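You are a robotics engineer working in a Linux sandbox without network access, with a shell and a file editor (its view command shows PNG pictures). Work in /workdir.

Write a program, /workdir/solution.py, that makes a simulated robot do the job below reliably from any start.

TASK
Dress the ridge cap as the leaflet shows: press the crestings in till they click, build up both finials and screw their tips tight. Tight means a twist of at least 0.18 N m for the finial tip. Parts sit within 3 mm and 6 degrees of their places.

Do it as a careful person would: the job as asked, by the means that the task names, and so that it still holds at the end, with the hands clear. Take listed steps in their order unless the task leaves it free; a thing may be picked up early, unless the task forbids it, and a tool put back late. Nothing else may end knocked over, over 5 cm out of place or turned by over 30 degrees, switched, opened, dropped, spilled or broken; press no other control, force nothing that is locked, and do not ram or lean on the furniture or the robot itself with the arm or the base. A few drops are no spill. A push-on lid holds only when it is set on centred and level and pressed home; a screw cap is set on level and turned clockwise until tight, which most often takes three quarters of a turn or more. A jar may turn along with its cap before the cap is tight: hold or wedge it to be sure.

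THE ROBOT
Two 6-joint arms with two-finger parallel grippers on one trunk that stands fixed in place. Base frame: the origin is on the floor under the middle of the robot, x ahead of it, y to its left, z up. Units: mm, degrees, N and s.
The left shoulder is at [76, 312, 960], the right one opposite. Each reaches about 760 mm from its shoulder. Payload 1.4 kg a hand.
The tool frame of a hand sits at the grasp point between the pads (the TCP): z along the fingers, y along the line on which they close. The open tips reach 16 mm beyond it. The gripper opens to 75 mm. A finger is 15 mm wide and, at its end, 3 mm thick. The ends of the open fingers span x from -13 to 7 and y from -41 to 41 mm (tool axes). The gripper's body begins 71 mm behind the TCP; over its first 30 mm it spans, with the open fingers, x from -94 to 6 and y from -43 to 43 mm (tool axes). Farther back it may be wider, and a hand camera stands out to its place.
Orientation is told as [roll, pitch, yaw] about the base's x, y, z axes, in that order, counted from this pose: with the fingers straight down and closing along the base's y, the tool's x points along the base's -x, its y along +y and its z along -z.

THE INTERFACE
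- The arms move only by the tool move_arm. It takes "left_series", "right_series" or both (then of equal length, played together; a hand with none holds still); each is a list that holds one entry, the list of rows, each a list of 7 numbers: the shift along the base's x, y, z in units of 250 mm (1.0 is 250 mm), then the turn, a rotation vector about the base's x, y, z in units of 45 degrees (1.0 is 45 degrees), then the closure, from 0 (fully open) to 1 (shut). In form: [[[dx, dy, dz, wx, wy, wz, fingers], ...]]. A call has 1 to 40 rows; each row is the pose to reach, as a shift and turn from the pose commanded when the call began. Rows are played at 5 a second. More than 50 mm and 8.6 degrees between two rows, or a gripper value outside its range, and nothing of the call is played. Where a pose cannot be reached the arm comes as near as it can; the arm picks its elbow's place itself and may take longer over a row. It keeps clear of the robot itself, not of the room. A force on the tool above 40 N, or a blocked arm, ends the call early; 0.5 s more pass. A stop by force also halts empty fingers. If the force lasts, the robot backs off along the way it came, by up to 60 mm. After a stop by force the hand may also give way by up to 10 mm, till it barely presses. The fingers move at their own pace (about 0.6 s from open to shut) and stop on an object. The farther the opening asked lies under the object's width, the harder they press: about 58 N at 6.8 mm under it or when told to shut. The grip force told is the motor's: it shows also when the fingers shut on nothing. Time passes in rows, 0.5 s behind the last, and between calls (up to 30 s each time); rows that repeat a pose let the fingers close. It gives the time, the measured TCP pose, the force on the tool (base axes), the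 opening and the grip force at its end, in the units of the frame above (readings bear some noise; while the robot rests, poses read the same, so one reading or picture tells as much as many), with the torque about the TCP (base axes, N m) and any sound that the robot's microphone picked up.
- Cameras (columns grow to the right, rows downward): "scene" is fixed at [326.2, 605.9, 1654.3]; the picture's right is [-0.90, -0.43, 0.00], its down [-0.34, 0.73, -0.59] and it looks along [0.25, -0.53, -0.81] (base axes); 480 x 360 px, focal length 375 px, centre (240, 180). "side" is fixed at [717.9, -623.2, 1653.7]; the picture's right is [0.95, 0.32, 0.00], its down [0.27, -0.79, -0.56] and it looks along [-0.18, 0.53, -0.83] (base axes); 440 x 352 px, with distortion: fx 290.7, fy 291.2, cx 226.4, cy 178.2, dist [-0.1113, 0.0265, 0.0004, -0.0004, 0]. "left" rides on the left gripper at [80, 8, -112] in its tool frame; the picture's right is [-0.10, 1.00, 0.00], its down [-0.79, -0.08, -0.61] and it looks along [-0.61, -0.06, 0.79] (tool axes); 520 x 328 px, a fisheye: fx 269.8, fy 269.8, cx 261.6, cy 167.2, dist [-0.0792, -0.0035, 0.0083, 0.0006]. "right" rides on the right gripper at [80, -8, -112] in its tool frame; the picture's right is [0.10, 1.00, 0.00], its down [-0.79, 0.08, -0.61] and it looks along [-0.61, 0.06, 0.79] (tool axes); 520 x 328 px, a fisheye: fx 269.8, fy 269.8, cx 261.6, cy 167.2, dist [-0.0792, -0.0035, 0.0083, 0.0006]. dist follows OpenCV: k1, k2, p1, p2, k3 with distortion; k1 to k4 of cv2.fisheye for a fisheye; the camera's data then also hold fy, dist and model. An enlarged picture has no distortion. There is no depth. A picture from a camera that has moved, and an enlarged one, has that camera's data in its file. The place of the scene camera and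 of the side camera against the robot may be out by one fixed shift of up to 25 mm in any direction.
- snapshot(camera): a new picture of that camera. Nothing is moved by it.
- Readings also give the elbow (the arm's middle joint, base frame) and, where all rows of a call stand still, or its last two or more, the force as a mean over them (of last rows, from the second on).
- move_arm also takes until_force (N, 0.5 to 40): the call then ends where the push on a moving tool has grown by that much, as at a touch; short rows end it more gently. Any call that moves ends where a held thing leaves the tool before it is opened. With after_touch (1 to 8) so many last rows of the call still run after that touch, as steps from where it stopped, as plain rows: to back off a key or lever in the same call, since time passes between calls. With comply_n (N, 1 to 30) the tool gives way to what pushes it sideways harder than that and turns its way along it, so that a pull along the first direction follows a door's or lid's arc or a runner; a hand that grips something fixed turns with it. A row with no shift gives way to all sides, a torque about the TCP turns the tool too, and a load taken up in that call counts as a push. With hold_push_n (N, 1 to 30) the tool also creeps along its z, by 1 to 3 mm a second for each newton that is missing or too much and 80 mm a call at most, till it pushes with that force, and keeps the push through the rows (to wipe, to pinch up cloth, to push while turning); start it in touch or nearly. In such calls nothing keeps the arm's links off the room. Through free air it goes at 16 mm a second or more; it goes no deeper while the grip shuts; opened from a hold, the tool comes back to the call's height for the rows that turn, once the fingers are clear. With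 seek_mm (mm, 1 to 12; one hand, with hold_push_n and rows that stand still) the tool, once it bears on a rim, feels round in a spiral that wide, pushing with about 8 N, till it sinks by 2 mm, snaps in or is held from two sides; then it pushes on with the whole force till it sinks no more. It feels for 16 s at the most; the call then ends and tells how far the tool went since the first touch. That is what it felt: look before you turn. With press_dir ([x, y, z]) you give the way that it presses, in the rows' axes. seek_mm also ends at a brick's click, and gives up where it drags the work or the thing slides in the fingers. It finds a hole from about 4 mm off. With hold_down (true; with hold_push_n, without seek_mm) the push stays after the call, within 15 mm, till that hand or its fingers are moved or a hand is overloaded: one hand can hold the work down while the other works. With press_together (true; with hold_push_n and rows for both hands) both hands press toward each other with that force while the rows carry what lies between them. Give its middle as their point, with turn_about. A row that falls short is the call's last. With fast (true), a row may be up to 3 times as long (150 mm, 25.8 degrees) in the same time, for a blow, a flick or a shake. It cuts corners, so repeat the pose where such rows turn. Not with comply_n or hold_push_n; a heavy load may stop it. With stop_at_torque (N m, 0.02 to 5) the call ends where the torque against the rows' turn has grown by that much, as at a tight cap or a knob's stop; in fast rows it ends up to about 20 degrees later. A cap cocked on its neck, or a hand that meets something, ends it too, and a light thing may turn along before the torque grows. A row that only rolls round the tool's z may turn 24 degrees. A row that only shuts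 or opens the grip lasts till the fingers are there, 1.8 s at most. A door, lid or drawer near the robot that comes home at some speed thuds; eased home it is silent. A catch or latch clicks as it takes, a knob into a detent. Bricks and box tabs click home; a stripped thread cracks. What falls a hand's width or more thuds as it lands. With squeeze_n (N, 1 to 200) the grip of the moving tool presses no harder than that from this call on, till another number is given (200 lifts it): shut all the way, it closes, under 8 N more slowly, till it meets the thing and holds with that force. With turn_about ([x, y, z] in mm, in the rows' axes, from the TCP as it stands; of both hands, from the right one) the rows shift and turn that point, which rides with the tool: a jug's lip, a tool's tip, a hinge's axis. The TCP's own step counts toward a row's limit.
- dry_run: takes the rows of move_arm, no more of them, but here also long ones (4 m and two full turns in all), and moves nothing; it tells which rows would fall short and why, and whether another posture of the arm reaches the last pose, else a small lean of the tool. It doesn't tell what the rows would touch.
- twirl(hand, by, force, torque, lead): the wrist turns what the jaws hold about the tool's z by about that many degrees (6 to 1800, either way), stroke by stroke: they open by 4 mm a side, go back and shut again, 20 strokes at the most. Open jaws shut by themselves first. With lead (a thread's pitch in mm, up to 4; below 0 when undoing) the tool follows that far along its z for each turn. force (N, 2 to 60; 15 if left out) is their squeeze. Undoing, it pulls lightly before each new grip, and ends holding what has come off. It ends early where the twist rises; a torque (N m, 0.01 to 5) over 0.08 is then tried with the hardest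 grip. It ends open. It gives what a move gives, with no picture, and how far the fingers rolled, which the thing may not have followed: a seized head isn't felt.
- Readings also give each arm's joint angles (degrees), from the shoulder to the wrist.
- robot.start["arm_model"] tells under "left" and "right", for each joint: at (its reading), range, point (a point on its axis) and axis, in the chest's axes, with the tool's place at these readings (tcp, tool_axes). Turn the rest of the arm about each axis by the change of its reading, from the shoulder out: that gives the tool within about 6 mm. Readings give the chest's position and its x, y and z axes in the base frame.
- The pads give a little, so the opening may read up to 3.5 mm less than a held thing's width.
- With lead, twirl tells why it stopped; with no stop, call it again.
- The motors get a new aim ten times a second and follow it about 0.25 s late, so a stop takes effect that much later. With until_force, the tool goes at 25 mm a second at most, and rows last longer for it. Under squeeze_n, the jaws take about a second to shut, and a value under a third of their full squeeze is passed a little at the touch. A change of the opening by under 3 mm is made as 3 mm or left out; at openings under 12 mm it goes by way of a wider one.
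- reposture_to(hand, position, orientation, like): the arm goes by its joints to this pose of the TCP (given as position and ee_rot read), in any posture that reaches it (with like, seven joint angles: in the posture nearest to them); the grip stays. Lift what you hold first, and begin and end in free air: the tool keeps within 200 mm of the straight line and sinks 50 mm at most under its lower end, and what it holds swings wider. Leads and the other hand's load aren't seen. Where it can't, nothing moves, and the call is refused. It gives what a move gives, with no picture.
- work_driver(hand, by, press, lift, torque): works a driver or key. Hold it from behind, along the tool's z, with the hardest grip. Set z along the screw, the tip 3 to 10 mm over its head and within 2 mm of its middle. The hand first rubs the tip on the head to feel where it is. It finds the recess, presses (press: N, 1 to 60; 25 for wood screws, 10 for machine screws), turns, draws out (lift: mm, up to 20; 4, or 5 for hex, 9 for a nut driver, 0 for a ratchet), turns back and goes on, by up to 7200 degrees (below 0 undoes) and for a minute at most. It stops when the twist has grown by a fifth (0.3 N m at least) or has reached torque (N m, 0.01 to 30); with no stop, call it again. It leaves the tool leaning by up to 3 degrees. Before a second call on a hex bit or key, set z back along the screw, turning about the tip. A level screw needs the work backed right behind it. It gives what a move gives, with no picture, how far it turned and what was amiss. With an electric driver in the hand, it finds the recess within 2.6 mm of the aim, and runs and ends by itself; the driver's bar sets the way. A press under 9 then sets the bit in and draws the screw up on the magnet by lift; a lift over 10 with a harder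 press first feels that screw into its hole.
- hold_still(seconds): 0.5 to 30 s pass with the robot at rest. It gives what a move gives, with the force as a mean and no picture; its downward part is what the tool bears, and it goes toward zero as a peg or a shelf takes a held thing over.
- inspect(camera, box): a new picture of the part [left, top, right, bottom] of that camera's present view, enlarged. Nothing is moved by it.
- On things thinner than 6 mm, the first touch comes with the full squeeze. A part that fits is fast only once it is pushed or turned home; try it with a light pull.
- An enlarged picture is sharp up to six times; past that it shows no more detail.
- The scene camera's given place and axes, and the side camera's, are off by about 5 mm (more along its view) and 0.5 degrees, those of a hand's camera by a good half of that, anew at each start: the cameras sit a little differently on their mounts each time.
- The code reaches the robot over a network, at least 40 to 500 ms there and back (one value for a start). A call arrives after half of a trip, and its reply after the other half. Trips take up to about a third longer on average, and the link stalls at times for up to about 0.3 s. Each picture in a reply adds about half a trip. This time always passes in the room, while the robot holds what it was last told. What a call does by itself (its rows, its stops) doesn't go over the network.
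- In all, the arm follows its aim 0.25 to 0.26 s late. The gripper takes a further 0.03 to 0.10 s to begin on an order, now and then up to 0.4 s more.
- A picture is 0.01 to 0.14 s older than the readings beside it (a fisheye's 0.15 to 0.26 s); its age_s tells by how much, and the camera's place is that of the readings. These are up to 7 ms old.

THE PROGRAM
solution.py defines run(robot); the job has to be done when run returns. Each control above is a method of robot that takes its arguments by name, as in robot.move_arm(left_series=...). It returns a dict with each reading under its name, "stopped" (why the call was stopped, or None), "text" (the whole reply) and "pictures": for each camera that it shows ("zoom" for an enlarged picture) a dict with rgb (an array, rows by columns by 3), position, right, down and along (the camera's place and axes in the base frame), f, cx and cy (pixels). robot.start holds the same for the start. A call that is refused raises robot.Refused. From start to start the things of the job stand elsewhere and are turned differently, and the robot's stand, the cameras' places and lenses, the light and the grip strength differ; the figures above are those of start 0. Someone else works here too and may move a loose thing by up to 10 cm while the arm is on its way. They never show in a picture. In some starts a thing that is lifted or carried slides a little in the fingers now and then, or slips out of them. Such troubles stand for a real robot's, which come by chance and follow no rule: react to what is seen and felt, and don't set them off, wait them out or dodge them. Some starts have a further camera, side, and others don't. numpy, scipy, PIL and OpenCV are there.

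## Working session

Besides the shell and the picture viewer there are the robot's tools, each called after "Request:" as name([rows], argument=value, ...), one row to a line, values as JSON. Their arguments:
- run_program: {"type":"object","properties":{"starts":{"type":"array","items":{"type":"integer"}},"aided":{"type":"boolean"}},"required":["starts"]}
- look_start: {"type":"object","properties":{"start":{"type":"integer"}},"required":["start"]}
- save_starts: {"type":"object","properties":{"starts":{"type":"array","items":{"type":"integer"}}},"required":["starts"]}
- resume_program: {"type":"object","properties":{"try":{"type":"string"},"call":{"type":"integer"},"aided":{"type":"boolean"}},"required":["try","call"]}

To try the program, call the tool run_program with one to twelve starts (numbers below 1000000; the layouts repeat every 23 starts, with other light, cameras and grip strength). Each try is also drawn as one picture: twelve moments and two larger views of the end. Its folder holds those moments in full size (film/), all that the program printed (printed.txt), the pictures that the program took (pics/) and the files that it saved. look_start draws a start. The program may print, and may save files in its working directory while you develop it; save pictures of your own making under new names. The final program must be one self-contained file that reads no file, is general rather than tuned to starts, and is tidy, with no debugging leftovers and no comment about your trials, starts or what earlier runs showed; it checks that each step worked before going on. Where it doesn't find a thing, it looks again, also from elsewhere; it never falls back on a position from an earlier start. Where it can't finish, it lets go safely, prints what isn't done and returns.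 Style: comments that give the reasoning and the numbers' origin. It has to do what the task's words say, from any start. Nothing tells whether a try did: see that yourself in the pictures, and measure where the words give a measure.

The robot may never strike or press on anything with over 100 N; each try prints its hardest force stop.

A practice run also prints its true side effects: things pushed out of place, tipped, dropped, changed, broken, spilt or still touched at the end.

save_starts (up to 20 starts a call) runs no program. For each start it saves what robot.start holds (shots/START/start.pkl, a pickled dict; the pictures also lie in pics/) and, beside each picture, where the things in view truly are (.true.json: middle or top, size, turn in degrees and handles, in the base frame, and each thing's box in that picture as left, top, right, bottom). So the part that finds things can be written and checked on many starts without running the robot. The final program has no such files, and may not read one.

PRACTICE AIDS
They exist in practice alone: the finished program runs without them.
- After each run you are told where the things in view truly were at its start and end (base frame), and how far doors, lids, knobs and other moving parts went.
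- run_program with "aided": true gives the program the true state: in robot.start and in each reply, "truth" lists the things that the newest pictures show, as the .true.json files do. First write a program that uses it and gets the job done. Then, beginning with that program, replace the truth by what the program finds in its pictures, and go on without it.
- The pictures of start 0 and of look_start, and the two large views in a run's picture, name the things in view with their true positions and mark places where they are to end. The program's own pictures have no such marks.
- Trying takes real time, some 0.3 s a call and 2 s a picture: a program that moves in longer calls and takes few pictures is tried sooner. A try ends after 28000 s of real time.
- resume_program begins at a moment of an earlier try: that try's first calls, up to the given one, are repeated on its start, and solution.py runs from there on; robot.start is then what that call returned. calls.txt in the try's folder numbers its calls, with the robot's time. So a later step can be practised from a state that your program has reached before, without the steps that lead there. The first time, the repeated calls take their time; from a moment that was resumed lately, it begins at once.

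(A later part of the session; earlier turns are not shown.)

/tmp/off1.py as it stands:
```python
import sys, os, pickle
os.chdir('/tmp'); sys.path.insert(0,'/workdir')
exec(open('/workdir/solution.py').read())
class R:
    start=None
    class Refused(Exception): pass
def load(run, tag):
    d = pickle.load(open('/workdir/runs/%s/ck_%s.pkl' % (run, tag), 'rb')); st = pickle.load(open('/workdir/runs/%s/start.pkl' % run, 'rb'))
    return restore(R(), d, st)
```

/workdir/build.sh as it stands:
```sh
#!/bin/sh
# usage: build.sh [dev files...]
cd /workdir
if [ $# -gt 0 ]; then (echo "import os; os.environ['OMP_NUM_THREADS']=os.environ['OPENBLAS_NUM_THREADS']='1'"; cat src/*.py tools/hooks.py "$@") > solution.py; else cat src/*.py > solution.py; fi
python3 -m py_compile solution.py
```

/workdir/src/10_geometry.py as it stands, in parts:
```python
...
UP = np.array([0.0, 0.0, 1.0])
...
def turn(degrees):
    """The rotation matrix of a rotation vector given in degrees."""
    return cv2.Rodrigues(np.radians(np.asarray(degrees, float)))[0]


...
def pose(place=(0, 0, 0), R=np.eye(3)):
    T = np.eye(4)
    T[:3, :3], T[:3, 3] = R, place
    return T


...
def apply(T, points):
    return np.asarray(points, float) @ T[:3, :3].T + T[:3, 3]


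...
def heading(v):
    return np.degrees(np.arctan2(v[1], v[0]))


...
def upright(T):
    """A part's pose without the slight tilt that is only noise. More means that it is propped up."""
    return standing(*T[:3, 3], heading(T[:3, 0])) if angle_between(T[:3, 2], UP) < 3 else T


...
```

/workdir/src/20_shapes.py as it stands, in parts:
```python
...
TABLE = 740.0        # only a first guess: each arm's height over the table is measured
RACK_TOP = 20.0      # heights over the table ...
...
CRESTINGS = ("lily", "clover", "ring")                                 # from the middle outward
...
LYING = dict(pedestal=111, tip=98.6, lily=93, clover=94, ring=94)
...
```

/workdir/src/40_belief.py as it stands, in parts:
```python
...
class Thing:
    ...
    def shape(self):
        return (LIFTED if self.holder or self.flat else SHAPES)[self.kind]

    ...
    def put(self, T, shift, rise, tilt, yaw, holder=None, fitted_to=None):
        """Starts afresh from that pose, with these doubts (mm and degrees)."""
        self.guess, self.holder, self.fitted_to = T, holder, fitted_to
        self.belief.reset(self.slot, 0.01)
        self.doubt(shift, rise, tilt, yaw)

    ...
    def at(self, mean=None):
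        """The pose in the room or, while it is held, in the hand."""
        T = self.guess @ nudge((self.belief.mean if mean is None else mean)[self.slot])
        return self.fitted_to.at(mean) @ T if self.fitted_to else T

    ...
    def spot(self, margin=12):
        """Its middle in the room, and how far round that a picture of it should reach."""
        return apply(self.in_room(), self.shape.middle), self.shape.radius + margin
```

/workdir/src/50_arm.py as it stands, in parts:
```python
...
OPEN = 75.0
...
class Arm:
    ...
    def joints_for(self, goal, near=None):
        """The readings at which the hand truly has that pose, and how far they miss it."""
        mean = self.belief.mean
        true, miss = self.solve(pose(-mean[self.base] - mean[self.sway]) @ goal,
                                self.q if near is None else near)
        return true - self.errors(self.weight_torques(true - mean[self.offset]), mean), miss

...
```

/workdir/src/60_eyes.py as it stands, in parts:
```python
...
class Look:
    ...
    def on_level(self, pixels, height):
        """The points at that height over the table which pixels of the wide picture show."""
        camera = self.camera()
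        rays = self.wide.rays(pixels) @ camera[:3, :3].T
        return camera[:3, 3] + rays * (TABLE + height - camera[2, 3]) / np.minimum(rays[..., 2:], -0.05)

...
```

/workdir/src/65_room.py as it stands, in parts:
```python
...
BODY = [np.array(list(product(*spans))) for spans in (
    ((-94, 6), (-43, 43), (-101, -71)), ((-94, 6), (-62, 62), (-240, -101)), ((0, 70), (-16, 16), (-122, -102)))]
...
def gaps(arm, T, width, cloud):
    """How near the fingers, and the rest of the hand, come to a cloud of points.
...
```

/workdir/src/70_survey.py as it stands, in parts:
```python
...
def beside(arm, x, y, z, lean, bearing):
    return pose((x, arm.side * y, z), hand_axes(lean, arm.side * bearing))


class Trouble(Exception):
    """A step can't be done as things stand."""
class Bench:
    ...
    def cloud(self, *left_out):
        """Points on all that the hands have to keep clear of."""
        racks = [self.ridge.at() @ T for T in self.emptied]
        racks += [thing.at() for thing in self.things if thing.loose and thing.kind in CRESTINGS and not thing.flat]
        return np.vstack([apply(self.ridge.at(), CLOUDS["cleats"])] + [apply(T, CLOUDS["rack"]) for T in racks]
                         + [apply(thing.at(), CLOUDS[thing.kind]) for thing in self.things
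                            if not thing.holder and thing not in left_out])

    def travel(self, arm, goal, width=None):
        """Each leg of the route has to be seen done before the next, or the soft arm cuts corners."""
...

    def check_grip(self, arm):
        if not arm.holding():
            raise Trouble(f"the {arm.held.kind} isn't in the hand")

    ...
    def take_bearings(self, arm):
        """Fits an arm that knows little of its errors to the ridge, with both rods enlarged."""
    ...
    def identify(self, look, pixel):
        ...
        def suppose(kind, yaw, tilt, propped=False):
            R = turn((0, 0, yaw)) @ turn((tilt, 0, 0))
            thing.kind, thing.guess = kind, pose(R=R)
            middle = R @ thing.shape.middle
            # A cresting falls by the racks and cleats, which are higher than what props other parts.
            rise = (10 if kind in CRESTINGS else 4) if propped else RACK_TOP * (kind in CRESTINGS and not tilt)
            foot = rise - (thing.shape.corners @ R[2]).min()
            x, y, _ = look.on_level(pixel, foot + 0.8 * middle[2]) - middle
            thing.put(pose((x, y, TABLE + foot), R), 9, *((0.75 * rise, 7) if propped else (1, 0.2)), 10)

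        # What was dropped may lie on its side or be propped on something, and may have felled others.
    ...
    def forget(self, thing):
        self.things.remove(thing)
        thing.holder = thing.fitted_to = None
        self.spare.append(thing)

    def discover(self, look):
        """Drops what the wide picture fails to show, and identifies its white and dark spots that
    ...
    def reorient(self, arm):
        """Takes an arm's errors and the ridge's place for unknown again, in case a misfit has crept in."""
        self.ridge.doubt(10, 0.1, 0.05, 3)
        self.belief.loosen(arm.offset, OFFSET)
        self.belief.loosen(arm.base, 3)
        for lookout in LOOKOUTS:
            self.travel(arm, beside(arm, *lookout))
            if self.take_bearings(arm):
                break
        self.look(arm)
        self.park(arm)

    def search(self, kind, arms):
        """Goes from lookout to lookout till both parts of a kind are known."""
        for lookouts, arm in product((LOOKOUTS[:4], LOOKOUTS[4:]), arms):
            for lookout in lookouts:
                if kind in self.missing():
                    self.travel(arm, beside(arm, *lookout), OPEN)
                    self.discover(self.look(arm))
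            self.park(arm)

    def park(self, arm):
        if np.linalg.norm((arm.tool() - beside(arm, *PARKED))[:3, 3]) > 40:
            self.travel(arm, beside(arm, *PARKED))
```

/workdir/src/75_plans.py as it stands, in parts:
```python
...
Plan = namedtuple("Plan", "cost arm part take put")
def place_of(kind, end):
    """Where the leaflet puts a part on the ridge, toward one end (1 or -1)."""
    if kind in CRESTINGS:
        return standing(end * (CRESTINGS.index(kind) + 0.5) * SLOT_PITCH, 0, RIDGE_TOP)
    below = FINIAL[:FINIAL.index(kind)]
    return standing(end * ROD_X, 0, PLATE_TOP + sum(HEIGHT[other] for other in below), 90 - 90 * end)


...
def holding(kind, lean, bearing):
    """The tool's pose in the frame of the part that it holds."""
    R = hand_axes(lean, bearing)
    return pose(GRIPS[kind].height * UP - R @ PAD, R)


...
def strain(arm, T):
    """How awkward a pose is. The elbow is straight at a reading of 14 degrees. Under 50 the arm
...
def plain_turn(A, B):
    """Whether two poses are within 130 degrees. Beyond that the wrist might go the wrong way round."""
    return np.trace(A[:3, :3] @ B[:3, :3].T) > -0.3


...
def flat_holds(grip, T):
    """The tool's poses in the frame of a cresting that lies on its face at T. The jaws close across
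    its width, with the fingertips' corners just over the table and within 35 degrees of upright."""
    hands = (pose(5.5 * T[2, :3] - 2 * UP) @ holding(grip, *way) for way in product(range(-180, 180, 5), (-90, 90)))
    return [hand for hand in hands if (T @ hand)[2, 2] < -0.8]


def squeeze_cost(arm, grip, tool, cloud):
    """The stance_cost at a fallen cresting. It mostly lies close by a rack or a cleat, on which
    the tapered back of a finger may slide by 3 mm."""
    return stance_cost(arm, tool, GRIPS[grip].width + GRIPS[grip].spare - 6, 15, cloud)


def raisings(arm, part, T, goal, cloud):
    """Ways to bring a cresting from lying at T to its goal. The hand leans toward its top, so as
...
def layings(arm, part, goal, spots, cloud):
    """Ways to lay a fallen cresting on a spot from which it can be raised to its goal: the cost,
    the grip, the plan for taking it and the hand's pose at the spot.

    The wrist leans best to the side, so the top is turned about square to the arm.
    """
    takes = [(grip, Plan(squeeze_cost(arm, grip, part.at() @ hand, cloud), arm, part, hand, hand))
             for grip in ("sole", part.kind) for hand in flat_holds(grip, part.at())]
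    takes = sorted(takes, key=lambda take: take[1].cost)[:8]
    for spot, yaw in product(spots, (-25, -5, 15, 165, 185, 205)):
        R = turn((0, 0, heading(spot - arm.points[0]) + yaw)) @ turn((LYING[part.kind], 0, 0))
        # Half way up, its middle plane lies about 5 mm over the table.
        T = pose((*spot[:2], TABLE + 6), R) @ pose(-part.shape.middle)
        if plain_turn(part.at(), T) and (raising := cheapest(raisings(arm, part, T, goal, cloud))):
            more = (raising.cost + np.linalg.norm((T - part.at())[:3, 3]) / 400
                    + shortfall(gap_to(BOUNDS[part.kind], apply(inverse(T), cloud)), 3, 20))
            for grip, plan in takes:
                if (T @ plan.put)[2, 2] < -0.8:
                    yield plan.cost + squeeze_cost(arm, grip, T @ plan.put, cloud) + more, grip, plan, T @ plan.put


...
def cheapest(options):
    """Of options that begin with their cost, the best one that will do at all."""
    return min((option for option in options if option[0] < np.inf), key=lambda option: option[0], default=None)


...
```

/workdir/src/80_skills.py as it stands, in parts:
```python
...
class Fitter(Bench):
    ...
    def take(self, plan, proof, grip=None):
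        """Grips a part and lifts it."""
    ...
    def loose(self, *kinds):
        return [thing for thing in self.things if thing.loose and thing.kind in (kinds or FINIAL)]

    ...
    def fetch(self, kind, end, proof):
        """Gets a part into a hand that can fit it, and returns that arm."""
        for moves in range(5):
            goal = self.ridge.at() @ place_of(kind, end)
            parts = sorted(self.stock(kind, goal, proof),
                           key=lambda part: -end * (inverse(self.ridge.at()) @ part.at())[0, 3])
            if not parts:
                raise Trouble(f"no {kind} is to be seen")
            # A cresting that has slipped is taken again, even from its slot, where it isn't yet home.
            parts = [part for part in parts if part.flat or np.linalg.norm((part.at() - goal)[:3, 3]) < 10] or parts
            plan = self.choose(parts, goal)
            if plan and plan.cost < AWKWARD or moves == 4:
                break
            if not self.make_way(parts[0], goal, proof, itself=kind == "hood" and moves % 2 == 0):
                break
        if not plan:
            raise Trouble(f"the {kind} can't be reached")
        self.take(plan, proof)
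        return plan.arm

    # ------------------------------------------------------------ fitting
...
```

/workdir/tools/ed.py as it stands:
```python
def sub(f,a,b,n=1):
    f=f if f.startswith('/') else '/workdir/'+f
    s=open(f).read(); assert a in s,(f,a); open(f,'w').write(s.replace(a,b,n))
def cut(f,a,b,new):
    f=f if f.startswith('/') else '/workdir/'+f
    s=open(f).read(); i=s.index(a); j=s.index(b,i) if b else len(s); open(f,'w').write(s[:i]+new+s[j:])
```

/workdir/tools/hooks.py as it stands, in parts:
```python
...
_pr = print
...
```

```bash
cd /workdir && PYTHONPATH=tools python3 - <<'EOF'
from ed import *
f='src/70_survey.py'
sub(f,'''    def check_grip(self, arm):''','''    def visit(self, arm, lookout):
        self.park(arm.other)
        self.travel(arm, beside(arm, *lookout), None if arm.held else OPEN)

    def check_grip(self, arm):''')
sub(f,'''            self.travel(arm, beside(arm, *lookout))
            if self.take_bearings(arm):''','''            self.visit(arm, lookout)
            if self.take_bearings(arm):''')
sub(f,'''                    self.travel(arm, beside(arm, *lookout), OPEN)
                    self.discover(self.look(arm))''','''                    self.visit(arm, lookout)
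                    self.discover(self.look(arm))''')
sub(f,'''            # A cresting falls by the racks and cleats, which are higher than what props other parts.
            rise = (10 if kind in CRESTINGS else 4) if propped else RACK_TOP * (kind in CRESTINGS and not tilt)
            foot = rise - (thing.shape.corners @ R[2]).min()
            x, y, _ = look.on_level(pixel, foot + 0.8 * middle[2]) - middle
            thing.put(pose((x, y, TABLE + foot), R), 9, *((0.75 * rise, 7) if propped else (1, 0.2)), 10)
''','''            # A cresting may come to rest in, on or against its rack, so its height is open then.
            prop = 8 if kind in CRESTINGS and kind in self.dropped else 4 * propped
            foot = RACK_TOP * (kind in CRESTINGS and not tilt) + prop - (thing.shape.corners @ R[2]).min()
            x, y, _ = look.on_level(pixel, foot + 0.8 * middle[2]) - middle
            thing.put(pose((x, y, TABLE + foot), R), 9, *((prop, 7) if prop else (1, 0.2)), 10)
''')
f='src/80_skills.py'
sub(f,'''            self.travel(arm, beside(arm, *lookout), OPEN)
            look = self.look(arm, globe.spot())''','''            self.visit(arm, lookout)
            look = self.look(arm, globe.spot())''')
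sub(f,'''                self.travel(arm, beside(arm, *lookout), OPEN)
                look = self.look(arm, part.spot(20))''','''                self.visit(arm, lookout)
                look = self.look(arm, part.spot(20))''')
f='src/75_plans.py'
sub(f,'''    its width, with the fingertips' corners just over the table and within 35 degrees of upright."""
    hands = (pose(5.5 * T[2, :3] - 2 * UP) @ holding(grip, *way) for way in product(range(-180, 180, 5), (-90, 90)))
    return [hand for hand in hands if (T @ hand)[2, 2] < -0.8]
''','''    its width, with the fingertips' corners just over the table."""
    hands = (pose(5.5 * T[2, :3] - 2 * UP) @ holding(grip, *way) for way in product(range(-180, 180, 5), (-90, 90)))
    return [hand for hand in hands if (T @ hand)[2, 2] < -0.5]
''')
sub(f,'''    the tapered back of a finger may slide by 3 mm."""
''','''    the tapered back of a finger may slide by 3 mm."""
    if apply(tool, np.vstack(BODY))[:, 2].min() < TABLE + 15:
        return np.inf
''')
sub(f,'''                if (T @ plan.put)[2, 2] < -0.8:
                    yield plan.cost''','''                yield plan.cost''')
EOF
grep -n "def layings" -A26 src/75_plans.py; grep -n "beside(arm" src/*.py; ./build.sh tools/x17.py;  awk 'length>120{print FILENAME": "FNR}' src/*.py; cat > /tmp/t1.py <<'EOF'
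exec(open('/tmp/off1.py').read())
for run, n, kind in (('068_start184', 347, 'ring'), ('068_start185', 629, 'clover'), ('068_start185', 746, 'ring'), ('068_start188', 153, 'lily')):
    b = load(run, 'trouble%d' % n)
    part = [t for t in b.things if t.flat and t.kind == kind][0]; cloud = b.cloud(part)
    _pr(run, kind, part.at()[:3,3].round(), 'top', part.at()[:3,2], 'x', part.at()[:3,0])
    for arm in b.arms:
        goal = b.ridge.at() @ place_of(kind, 1); t0 = time.time()
        spots = [part.spot()[0]] + [T[:3, 3] for _, T in b.spots(arm, part, pose(arm.points[0]))[:12]]
        r = cheapest(layings(arm, part, goal, spots, cloud))
        tk = [(g, round(float(strain(arm, part.at() @ h)), 1), round(float(squeeze_cost(arm, g, part.at() @ h, cloud)), 1)) for g in ('sole', kind) for h in flat_holds(g, part.at())]
        _pr('  ', arm.name, r and (round(r[0], 1), r[1], r[3][:3, 3].round()), 'reach', sum(t[1] < 99 for t in tk), 'free', sum(t[2] < 99 for t in tk), '%.0fs' % (time.time() - t0))
EOF
python3 /tmp/t1.py
```

```text
123:def layings(arm, part, goal, spots, cloud):
124-    """Ways to lay a fallen cresting on a spot from which it can be raised to its goal: the cost,
125-    the grip, the plan for taking it and the hand's pose at the spot.
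126-
127-    The wrist leans best to the side, so the top is turned about square to the arm.
128-    """
129-    takes = [(grip, Plan(squeeze_cost(arm, grip, part.at() @ hand, cloud), arm, part, hand, hand))
130-             for grip in ("sole", part.kind) for hand in flat_holds(grip, part.at())]
131-    takes = sorted(takes, key=lambda take: take[1].cost)[:8]
132-    for spot, yaw in product(spots, (-25, -5, 15, 165, 185, 205)):
133-        R = turn((0, 0, heading(spot - arm.points[0]) + yaw)) @ turn((LYING[part.kind], 0, 0))
134-        # Half way up, its middle plane lies about 5 mm over the table.
135-        T = pose((*spot[:2], TABLE + 6), R) @ pose(-part.shape.middle)
136-        if plain_turn(part.at(), T) and (raising := cheapest(raisings(arm, part, T, goal, cloud))):
137-            more = (raising.cost + np.linalg.norm((T - part.at())[:3, 3]) / 400
138-                    + shortfall(gap_to(BOUNDS[part.kind], apply(inverse(T), cloud)), 3, 20))
139-            for grip, plan in takes:
140-                yield plan.cost + squeeze_cost(arm, grip, T @ plan.put, cloud) + more, grip, plan, T @ plan.put
141-
142-
143-def plans(arm, part, goal, cloud):
144-    """Ways to take a part and bring it to its goal with the same lean of the hand.
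145-
146-    Only the hood has a front, so only it must be held from the same side at both ends. From more
147-    than 125 degrees round, its cone would hide the flat end that shows how it is turned.
148-    """
149-    kind, grip = part.kind, GRIPS[part.kind]
src/70_survey.py:14:def beside(arm, x, y, z, lean, bearing):
src/70_survey.py:55:        self.travel(arm, beside(arm, *lookout), None if arm.held else OPEN)
src/70_survey.py:281:                arm.go(beside(arm, *lookout), step=40, width=OPEN)
src/70_survey.py:291:            arm.go(beside(arm, *PARKED), step=40)
src/70_survey.py:319:        if np.linalg.norm((arm.tool() - beside(arm, *PARKED))[:3, 3]) > 40:
src/70_survey.py:320:            self.travel(arm, beside(arm, *PARKED))
068_start184 ring [549.  96. 762.] top [ 0.51 -0.73 -0.46] x [ 0.76  0.63 -0.17]
   left None reach 16 free 14 11s
   right None reach 0 free 0 15s
068_start185 clover [547. -27. 759.] top [ 0.17  0.98 -0.07] x [-0.99  0.17 -0.02]
   left None reach 28 free 0 15s
   right None reach 12 free 0 13s
068_start185 ring [597.  48. 757.] top [-0.87 -0.02  0.49] x [ 0.01 -1.   -0.03]
   left None reach 14 free 14 20s
   right None reach 7 free 7 18s
068_start188 lily [ 877. -319.  764.] top [-0.87  0.05  0.49] x [-0.07 -1.   -0.01]
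   left None reach 0 free 0 21s
   right None reach 0 free 0 18s
```

```bash
cd /workdir && cat > /tmp/t1.py <<'EOF'
exec(open('/tmp/off1.py').read())
b = load('068_start184', 'trouble347'); kind='ring'
part = [t for t in b.things if t.flat and t.kind == kind][0]; cloud = b.cloud(part); arm = b.arms[0]
goal = b.ridge.at() @ place_of(kind, 1)
for lean in range(45,80,5):
    T = min((goal @ holding('ring', lean, s) for s in (90,-90)), key=lambda T: -T[0,2])
    _pr(lean, '%.1f' % strain(arm, T), np.round(gaps(arm, T, 42, cloud)))
_pr([(t.kind, t.at()[:3,3].round().tolist()) for t in b.things if t is not part and np.linalg.norm((t.at()-goal)[:3,3])<190])
EOF
python3 /tmp/t1.py
```

```text
45 0.2 [1. 8.]
50 0.0 [ 1. 14.]
55 0.0 [ 2. 21.]
60 0.0 [ 2. 28.]
65 0.0 [ 2. 17.]
70 0.0 [2. 4.]
75 0.0 [ 2. -8.]
[('ridge', [665.0, -25.0, 740.0]), ('clover', [661.0, 50.0, 790.0])]
```

```bash
cd /workdir && cat > /tmp/t1.py <<'EOF'
exec(open('/tmp/off1.py').read())
b = load('068_start184', 'trouble347'); kind='ring'
part = [t for t in b.things if t.flat and t.kind == kind][0]; cloud = b.cloud(part); arm = b.arms[0]
goal = b.ridge.at() @ place_of(kind, 1)
spots = [part.spot()[0]] + [T[:3, 3] for _, T in b.spots(arm, part, pose(arm.points[0]))[:12]]
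takes = [(grip, Plan(squeeze_cost(arm, grip, part.at() @ hand, cloud), arm, part, hand, hand)) for grip in ("sole", part.kind) for hand in flat_holds(grip, part.at())]
takes = sorted(takes, key=lambda take: take[1].cost)[:8]
for spot in spots[:6]:
    row=[]
    for yaw in (-25, -5, 15, 165, 185, 205):
        R = turn((0, 0, heading(spot - arm.points[0]) + yaw)) @ turn((LYING[part.kind], 0, 0))
        T = pose((*spot[:2], TABLE + 6), R) @ pose(-part.shape.middle)
        r = cheapest(raisings(arm, part, T, goal, cloud))
        row.append((int(plain_turn(part.at(), T)), r and round(float(r.cost),1), round(float(min(strain(arm, T @ p.put) for g, p in takes)),1)))
    _pr(spot[:2].round(), row)
for g,p in takes: _pr(g, (part.at() @ p.take)[:3,2], arm.joints_for(part.at() @ p.take, arm.zero)[0].round())
EOF
python3 /tmp/t1.py
```

```text
[556.  85.] [(1, None, inf), (1, None, inf), (1, None, 1.4), (1, None, 0.9), (1, None, inf), (0, None, inf)]
[450. 525.] [(1, 2.2, inf), (1, None, inf), (1, None, 0.1), (0, None, 0.1), (0, 0.6, inf), (0, 0.6, inf)]
[453. 575.] [(1, None, inf), (1, None, inf), (1, None, 0.1), (0, None, 0.1), (0, 0.9, inf), (0, 0.7, inf)]
[476. 540.] [(1, None, inf), (1, None, inf), (1, None, 0.1), (0, None, 0.1), (0, 1.0, inf), (0, 0.7, inf)]
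[451. 628.] [(1, 0.7, inf), (1, None, inf), (1, None, 0.2), (0, None, 0.2), (0, None, inf), (0, 0.7, inf)]
[478. 593.] [(1, None, inf), (1, None, inf), (1, None, 0.2), (0, None, 0.2), (0, None, inf), (0, 0.7, inf)]
ring [ 0.23 -0.5  -0.83] [ 20.  62.  62.  29.  65. -20.]
ring [ 0.29 -0.55 -0.78] [ 19.  59.  71.  18.  63. -19.]
ring [ 0.34 -0.6  -0.73] [ 18.  56.  79.   8.  60. -17.]
ring [ 0.38 -0.64 -0.67] [ 17.  54.  86.  -2.  58. -15.]
sole [ 0.23 -0.5  -0.83] [ 18.  58.  69.  27.  65. -22.]
sole [ 0.38 -0.64 -0.67] [ 16.  50.  91.  -2.  57. -17.]
sole [ 0.18 -0.45 -0.88] [ 19.  62.  59.  38.  67. -23.]
sole [ 0.29 -0.55 -0.78] [ 17.  54.  77.  17.  62. -20.]
```

```bash
cd /workdir && PYTHONPATH=tools python3 - <<'EOF'
from ed import *
f='src/75_plans.py'
sub(f,'''        if plain_turn(part.at(), T) and (raising := cheapest(raisings(arm, part, T, goal, cloud))):
            more = (raising.cost + np.linalg.norm''','''        if plain_turn(part.at(), T):
            raising = cheapest(raisings(arm, part, T, goal, cloud))
            more = ((raising.cost if raising else 10) + np.linalg.norm''')
sub(f,'''    """Ways to lay a fallen cresting on a spot from which it can be raised to its goal: the cost,
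    the grip, the plan for taking it and the hand's pose at the spot.
''','''    """Ways to lay a fallen cresting on a spot from which it can be raised to its goal, or at
    least be taken anew: the cost, the grip, the plan for taking it and the hand's pose at the spot.
''')
sub(f,'''    takes = sorted(takes, key=lambda take: take[1].cost)[:8]
    for spot, yaw in product(spots, (-25, -5, 15, 165, 185, 205)):
''','''    takes = sorted((take for take in takes if take[1].cost < np.inf), key=lambda take: take[1].cost)[:8]
    for spot, yaw in product(spots, (-25, -5, 15, 165, 185, 205)) if takes else ():
''')
f='src/80_skills.py'
sub(f,'''        if not plan:
            raise Trouble(f"the {kind} can't be reached")''','''        if not plan:
            # It may have been seen wrongly, so it is looked for anew.
            for part in self.loose(kind):
                self.forget(part)
            raise Trouble(f"the {kind} can't be reached")''')
EOF
./build.sh tools/x17.py;  awk 'length>120{print FILENAME": "FNR}' src/*.py; grep -n "def fetch" -A26 src/80_skills.py
```

```text
245:    def fetch(self, kind, end, proof):
246-        """Gets a part into a hand that can fit it, and returns that arm."""
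247-        for moves in range(5):
248-            goal = self.ridge.at() @ place_of(kind, end)
249-            parts = sorted(self.stock(kind, goal, proof),
250-                           key=lambda part: -end * (inverse(self.ridge.at()) @ part.at())[0, 3])
251-            if not parts:
252-                raise Trouble(f"no {kind} is to be seen")
253-            # A cresting that has slipped is taken again, even from its slot, where it isn't yet home.
254-            parts = [part for part in parts if part.flat or np.linalg.norm((part.at() - goal)[:3, 3]) < 10] or parts
255-            plan = self.choose(parts, goal)
256-            if plan and plan.cost < AWKWARD or moves == 4:
257-                break
258-            if not self.make_way(parts[0], goal, proof, itself=kind == "hood" and moves % 2 == 0):
259-                break
260-        if not plan:
261-            # It may have been seen wrongly, so it is looked for anew.
262-            for part in self.loose(kind):
263-                self.forget(part)
264-            raise Trouble(f"the {kind} can't be reached")
265-        self.take(plan, proof)
266-        return plan.arm
267-
268-    # ------------------------------------------------------------ fitting
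269-
270-    def over(self, arm, place, height):
271-        """The hand's pose with its part at that height over a place on the ridge."""
```

```bash
cd /workdir && ./build.sh tools/x1.py && rm -rf /tmp/src_bak11 && cp -r src /tmp/src_bak11 && df -h /workdir | tail -1
```

```text
/dev/vda        252G   22G   60G  27% /
```

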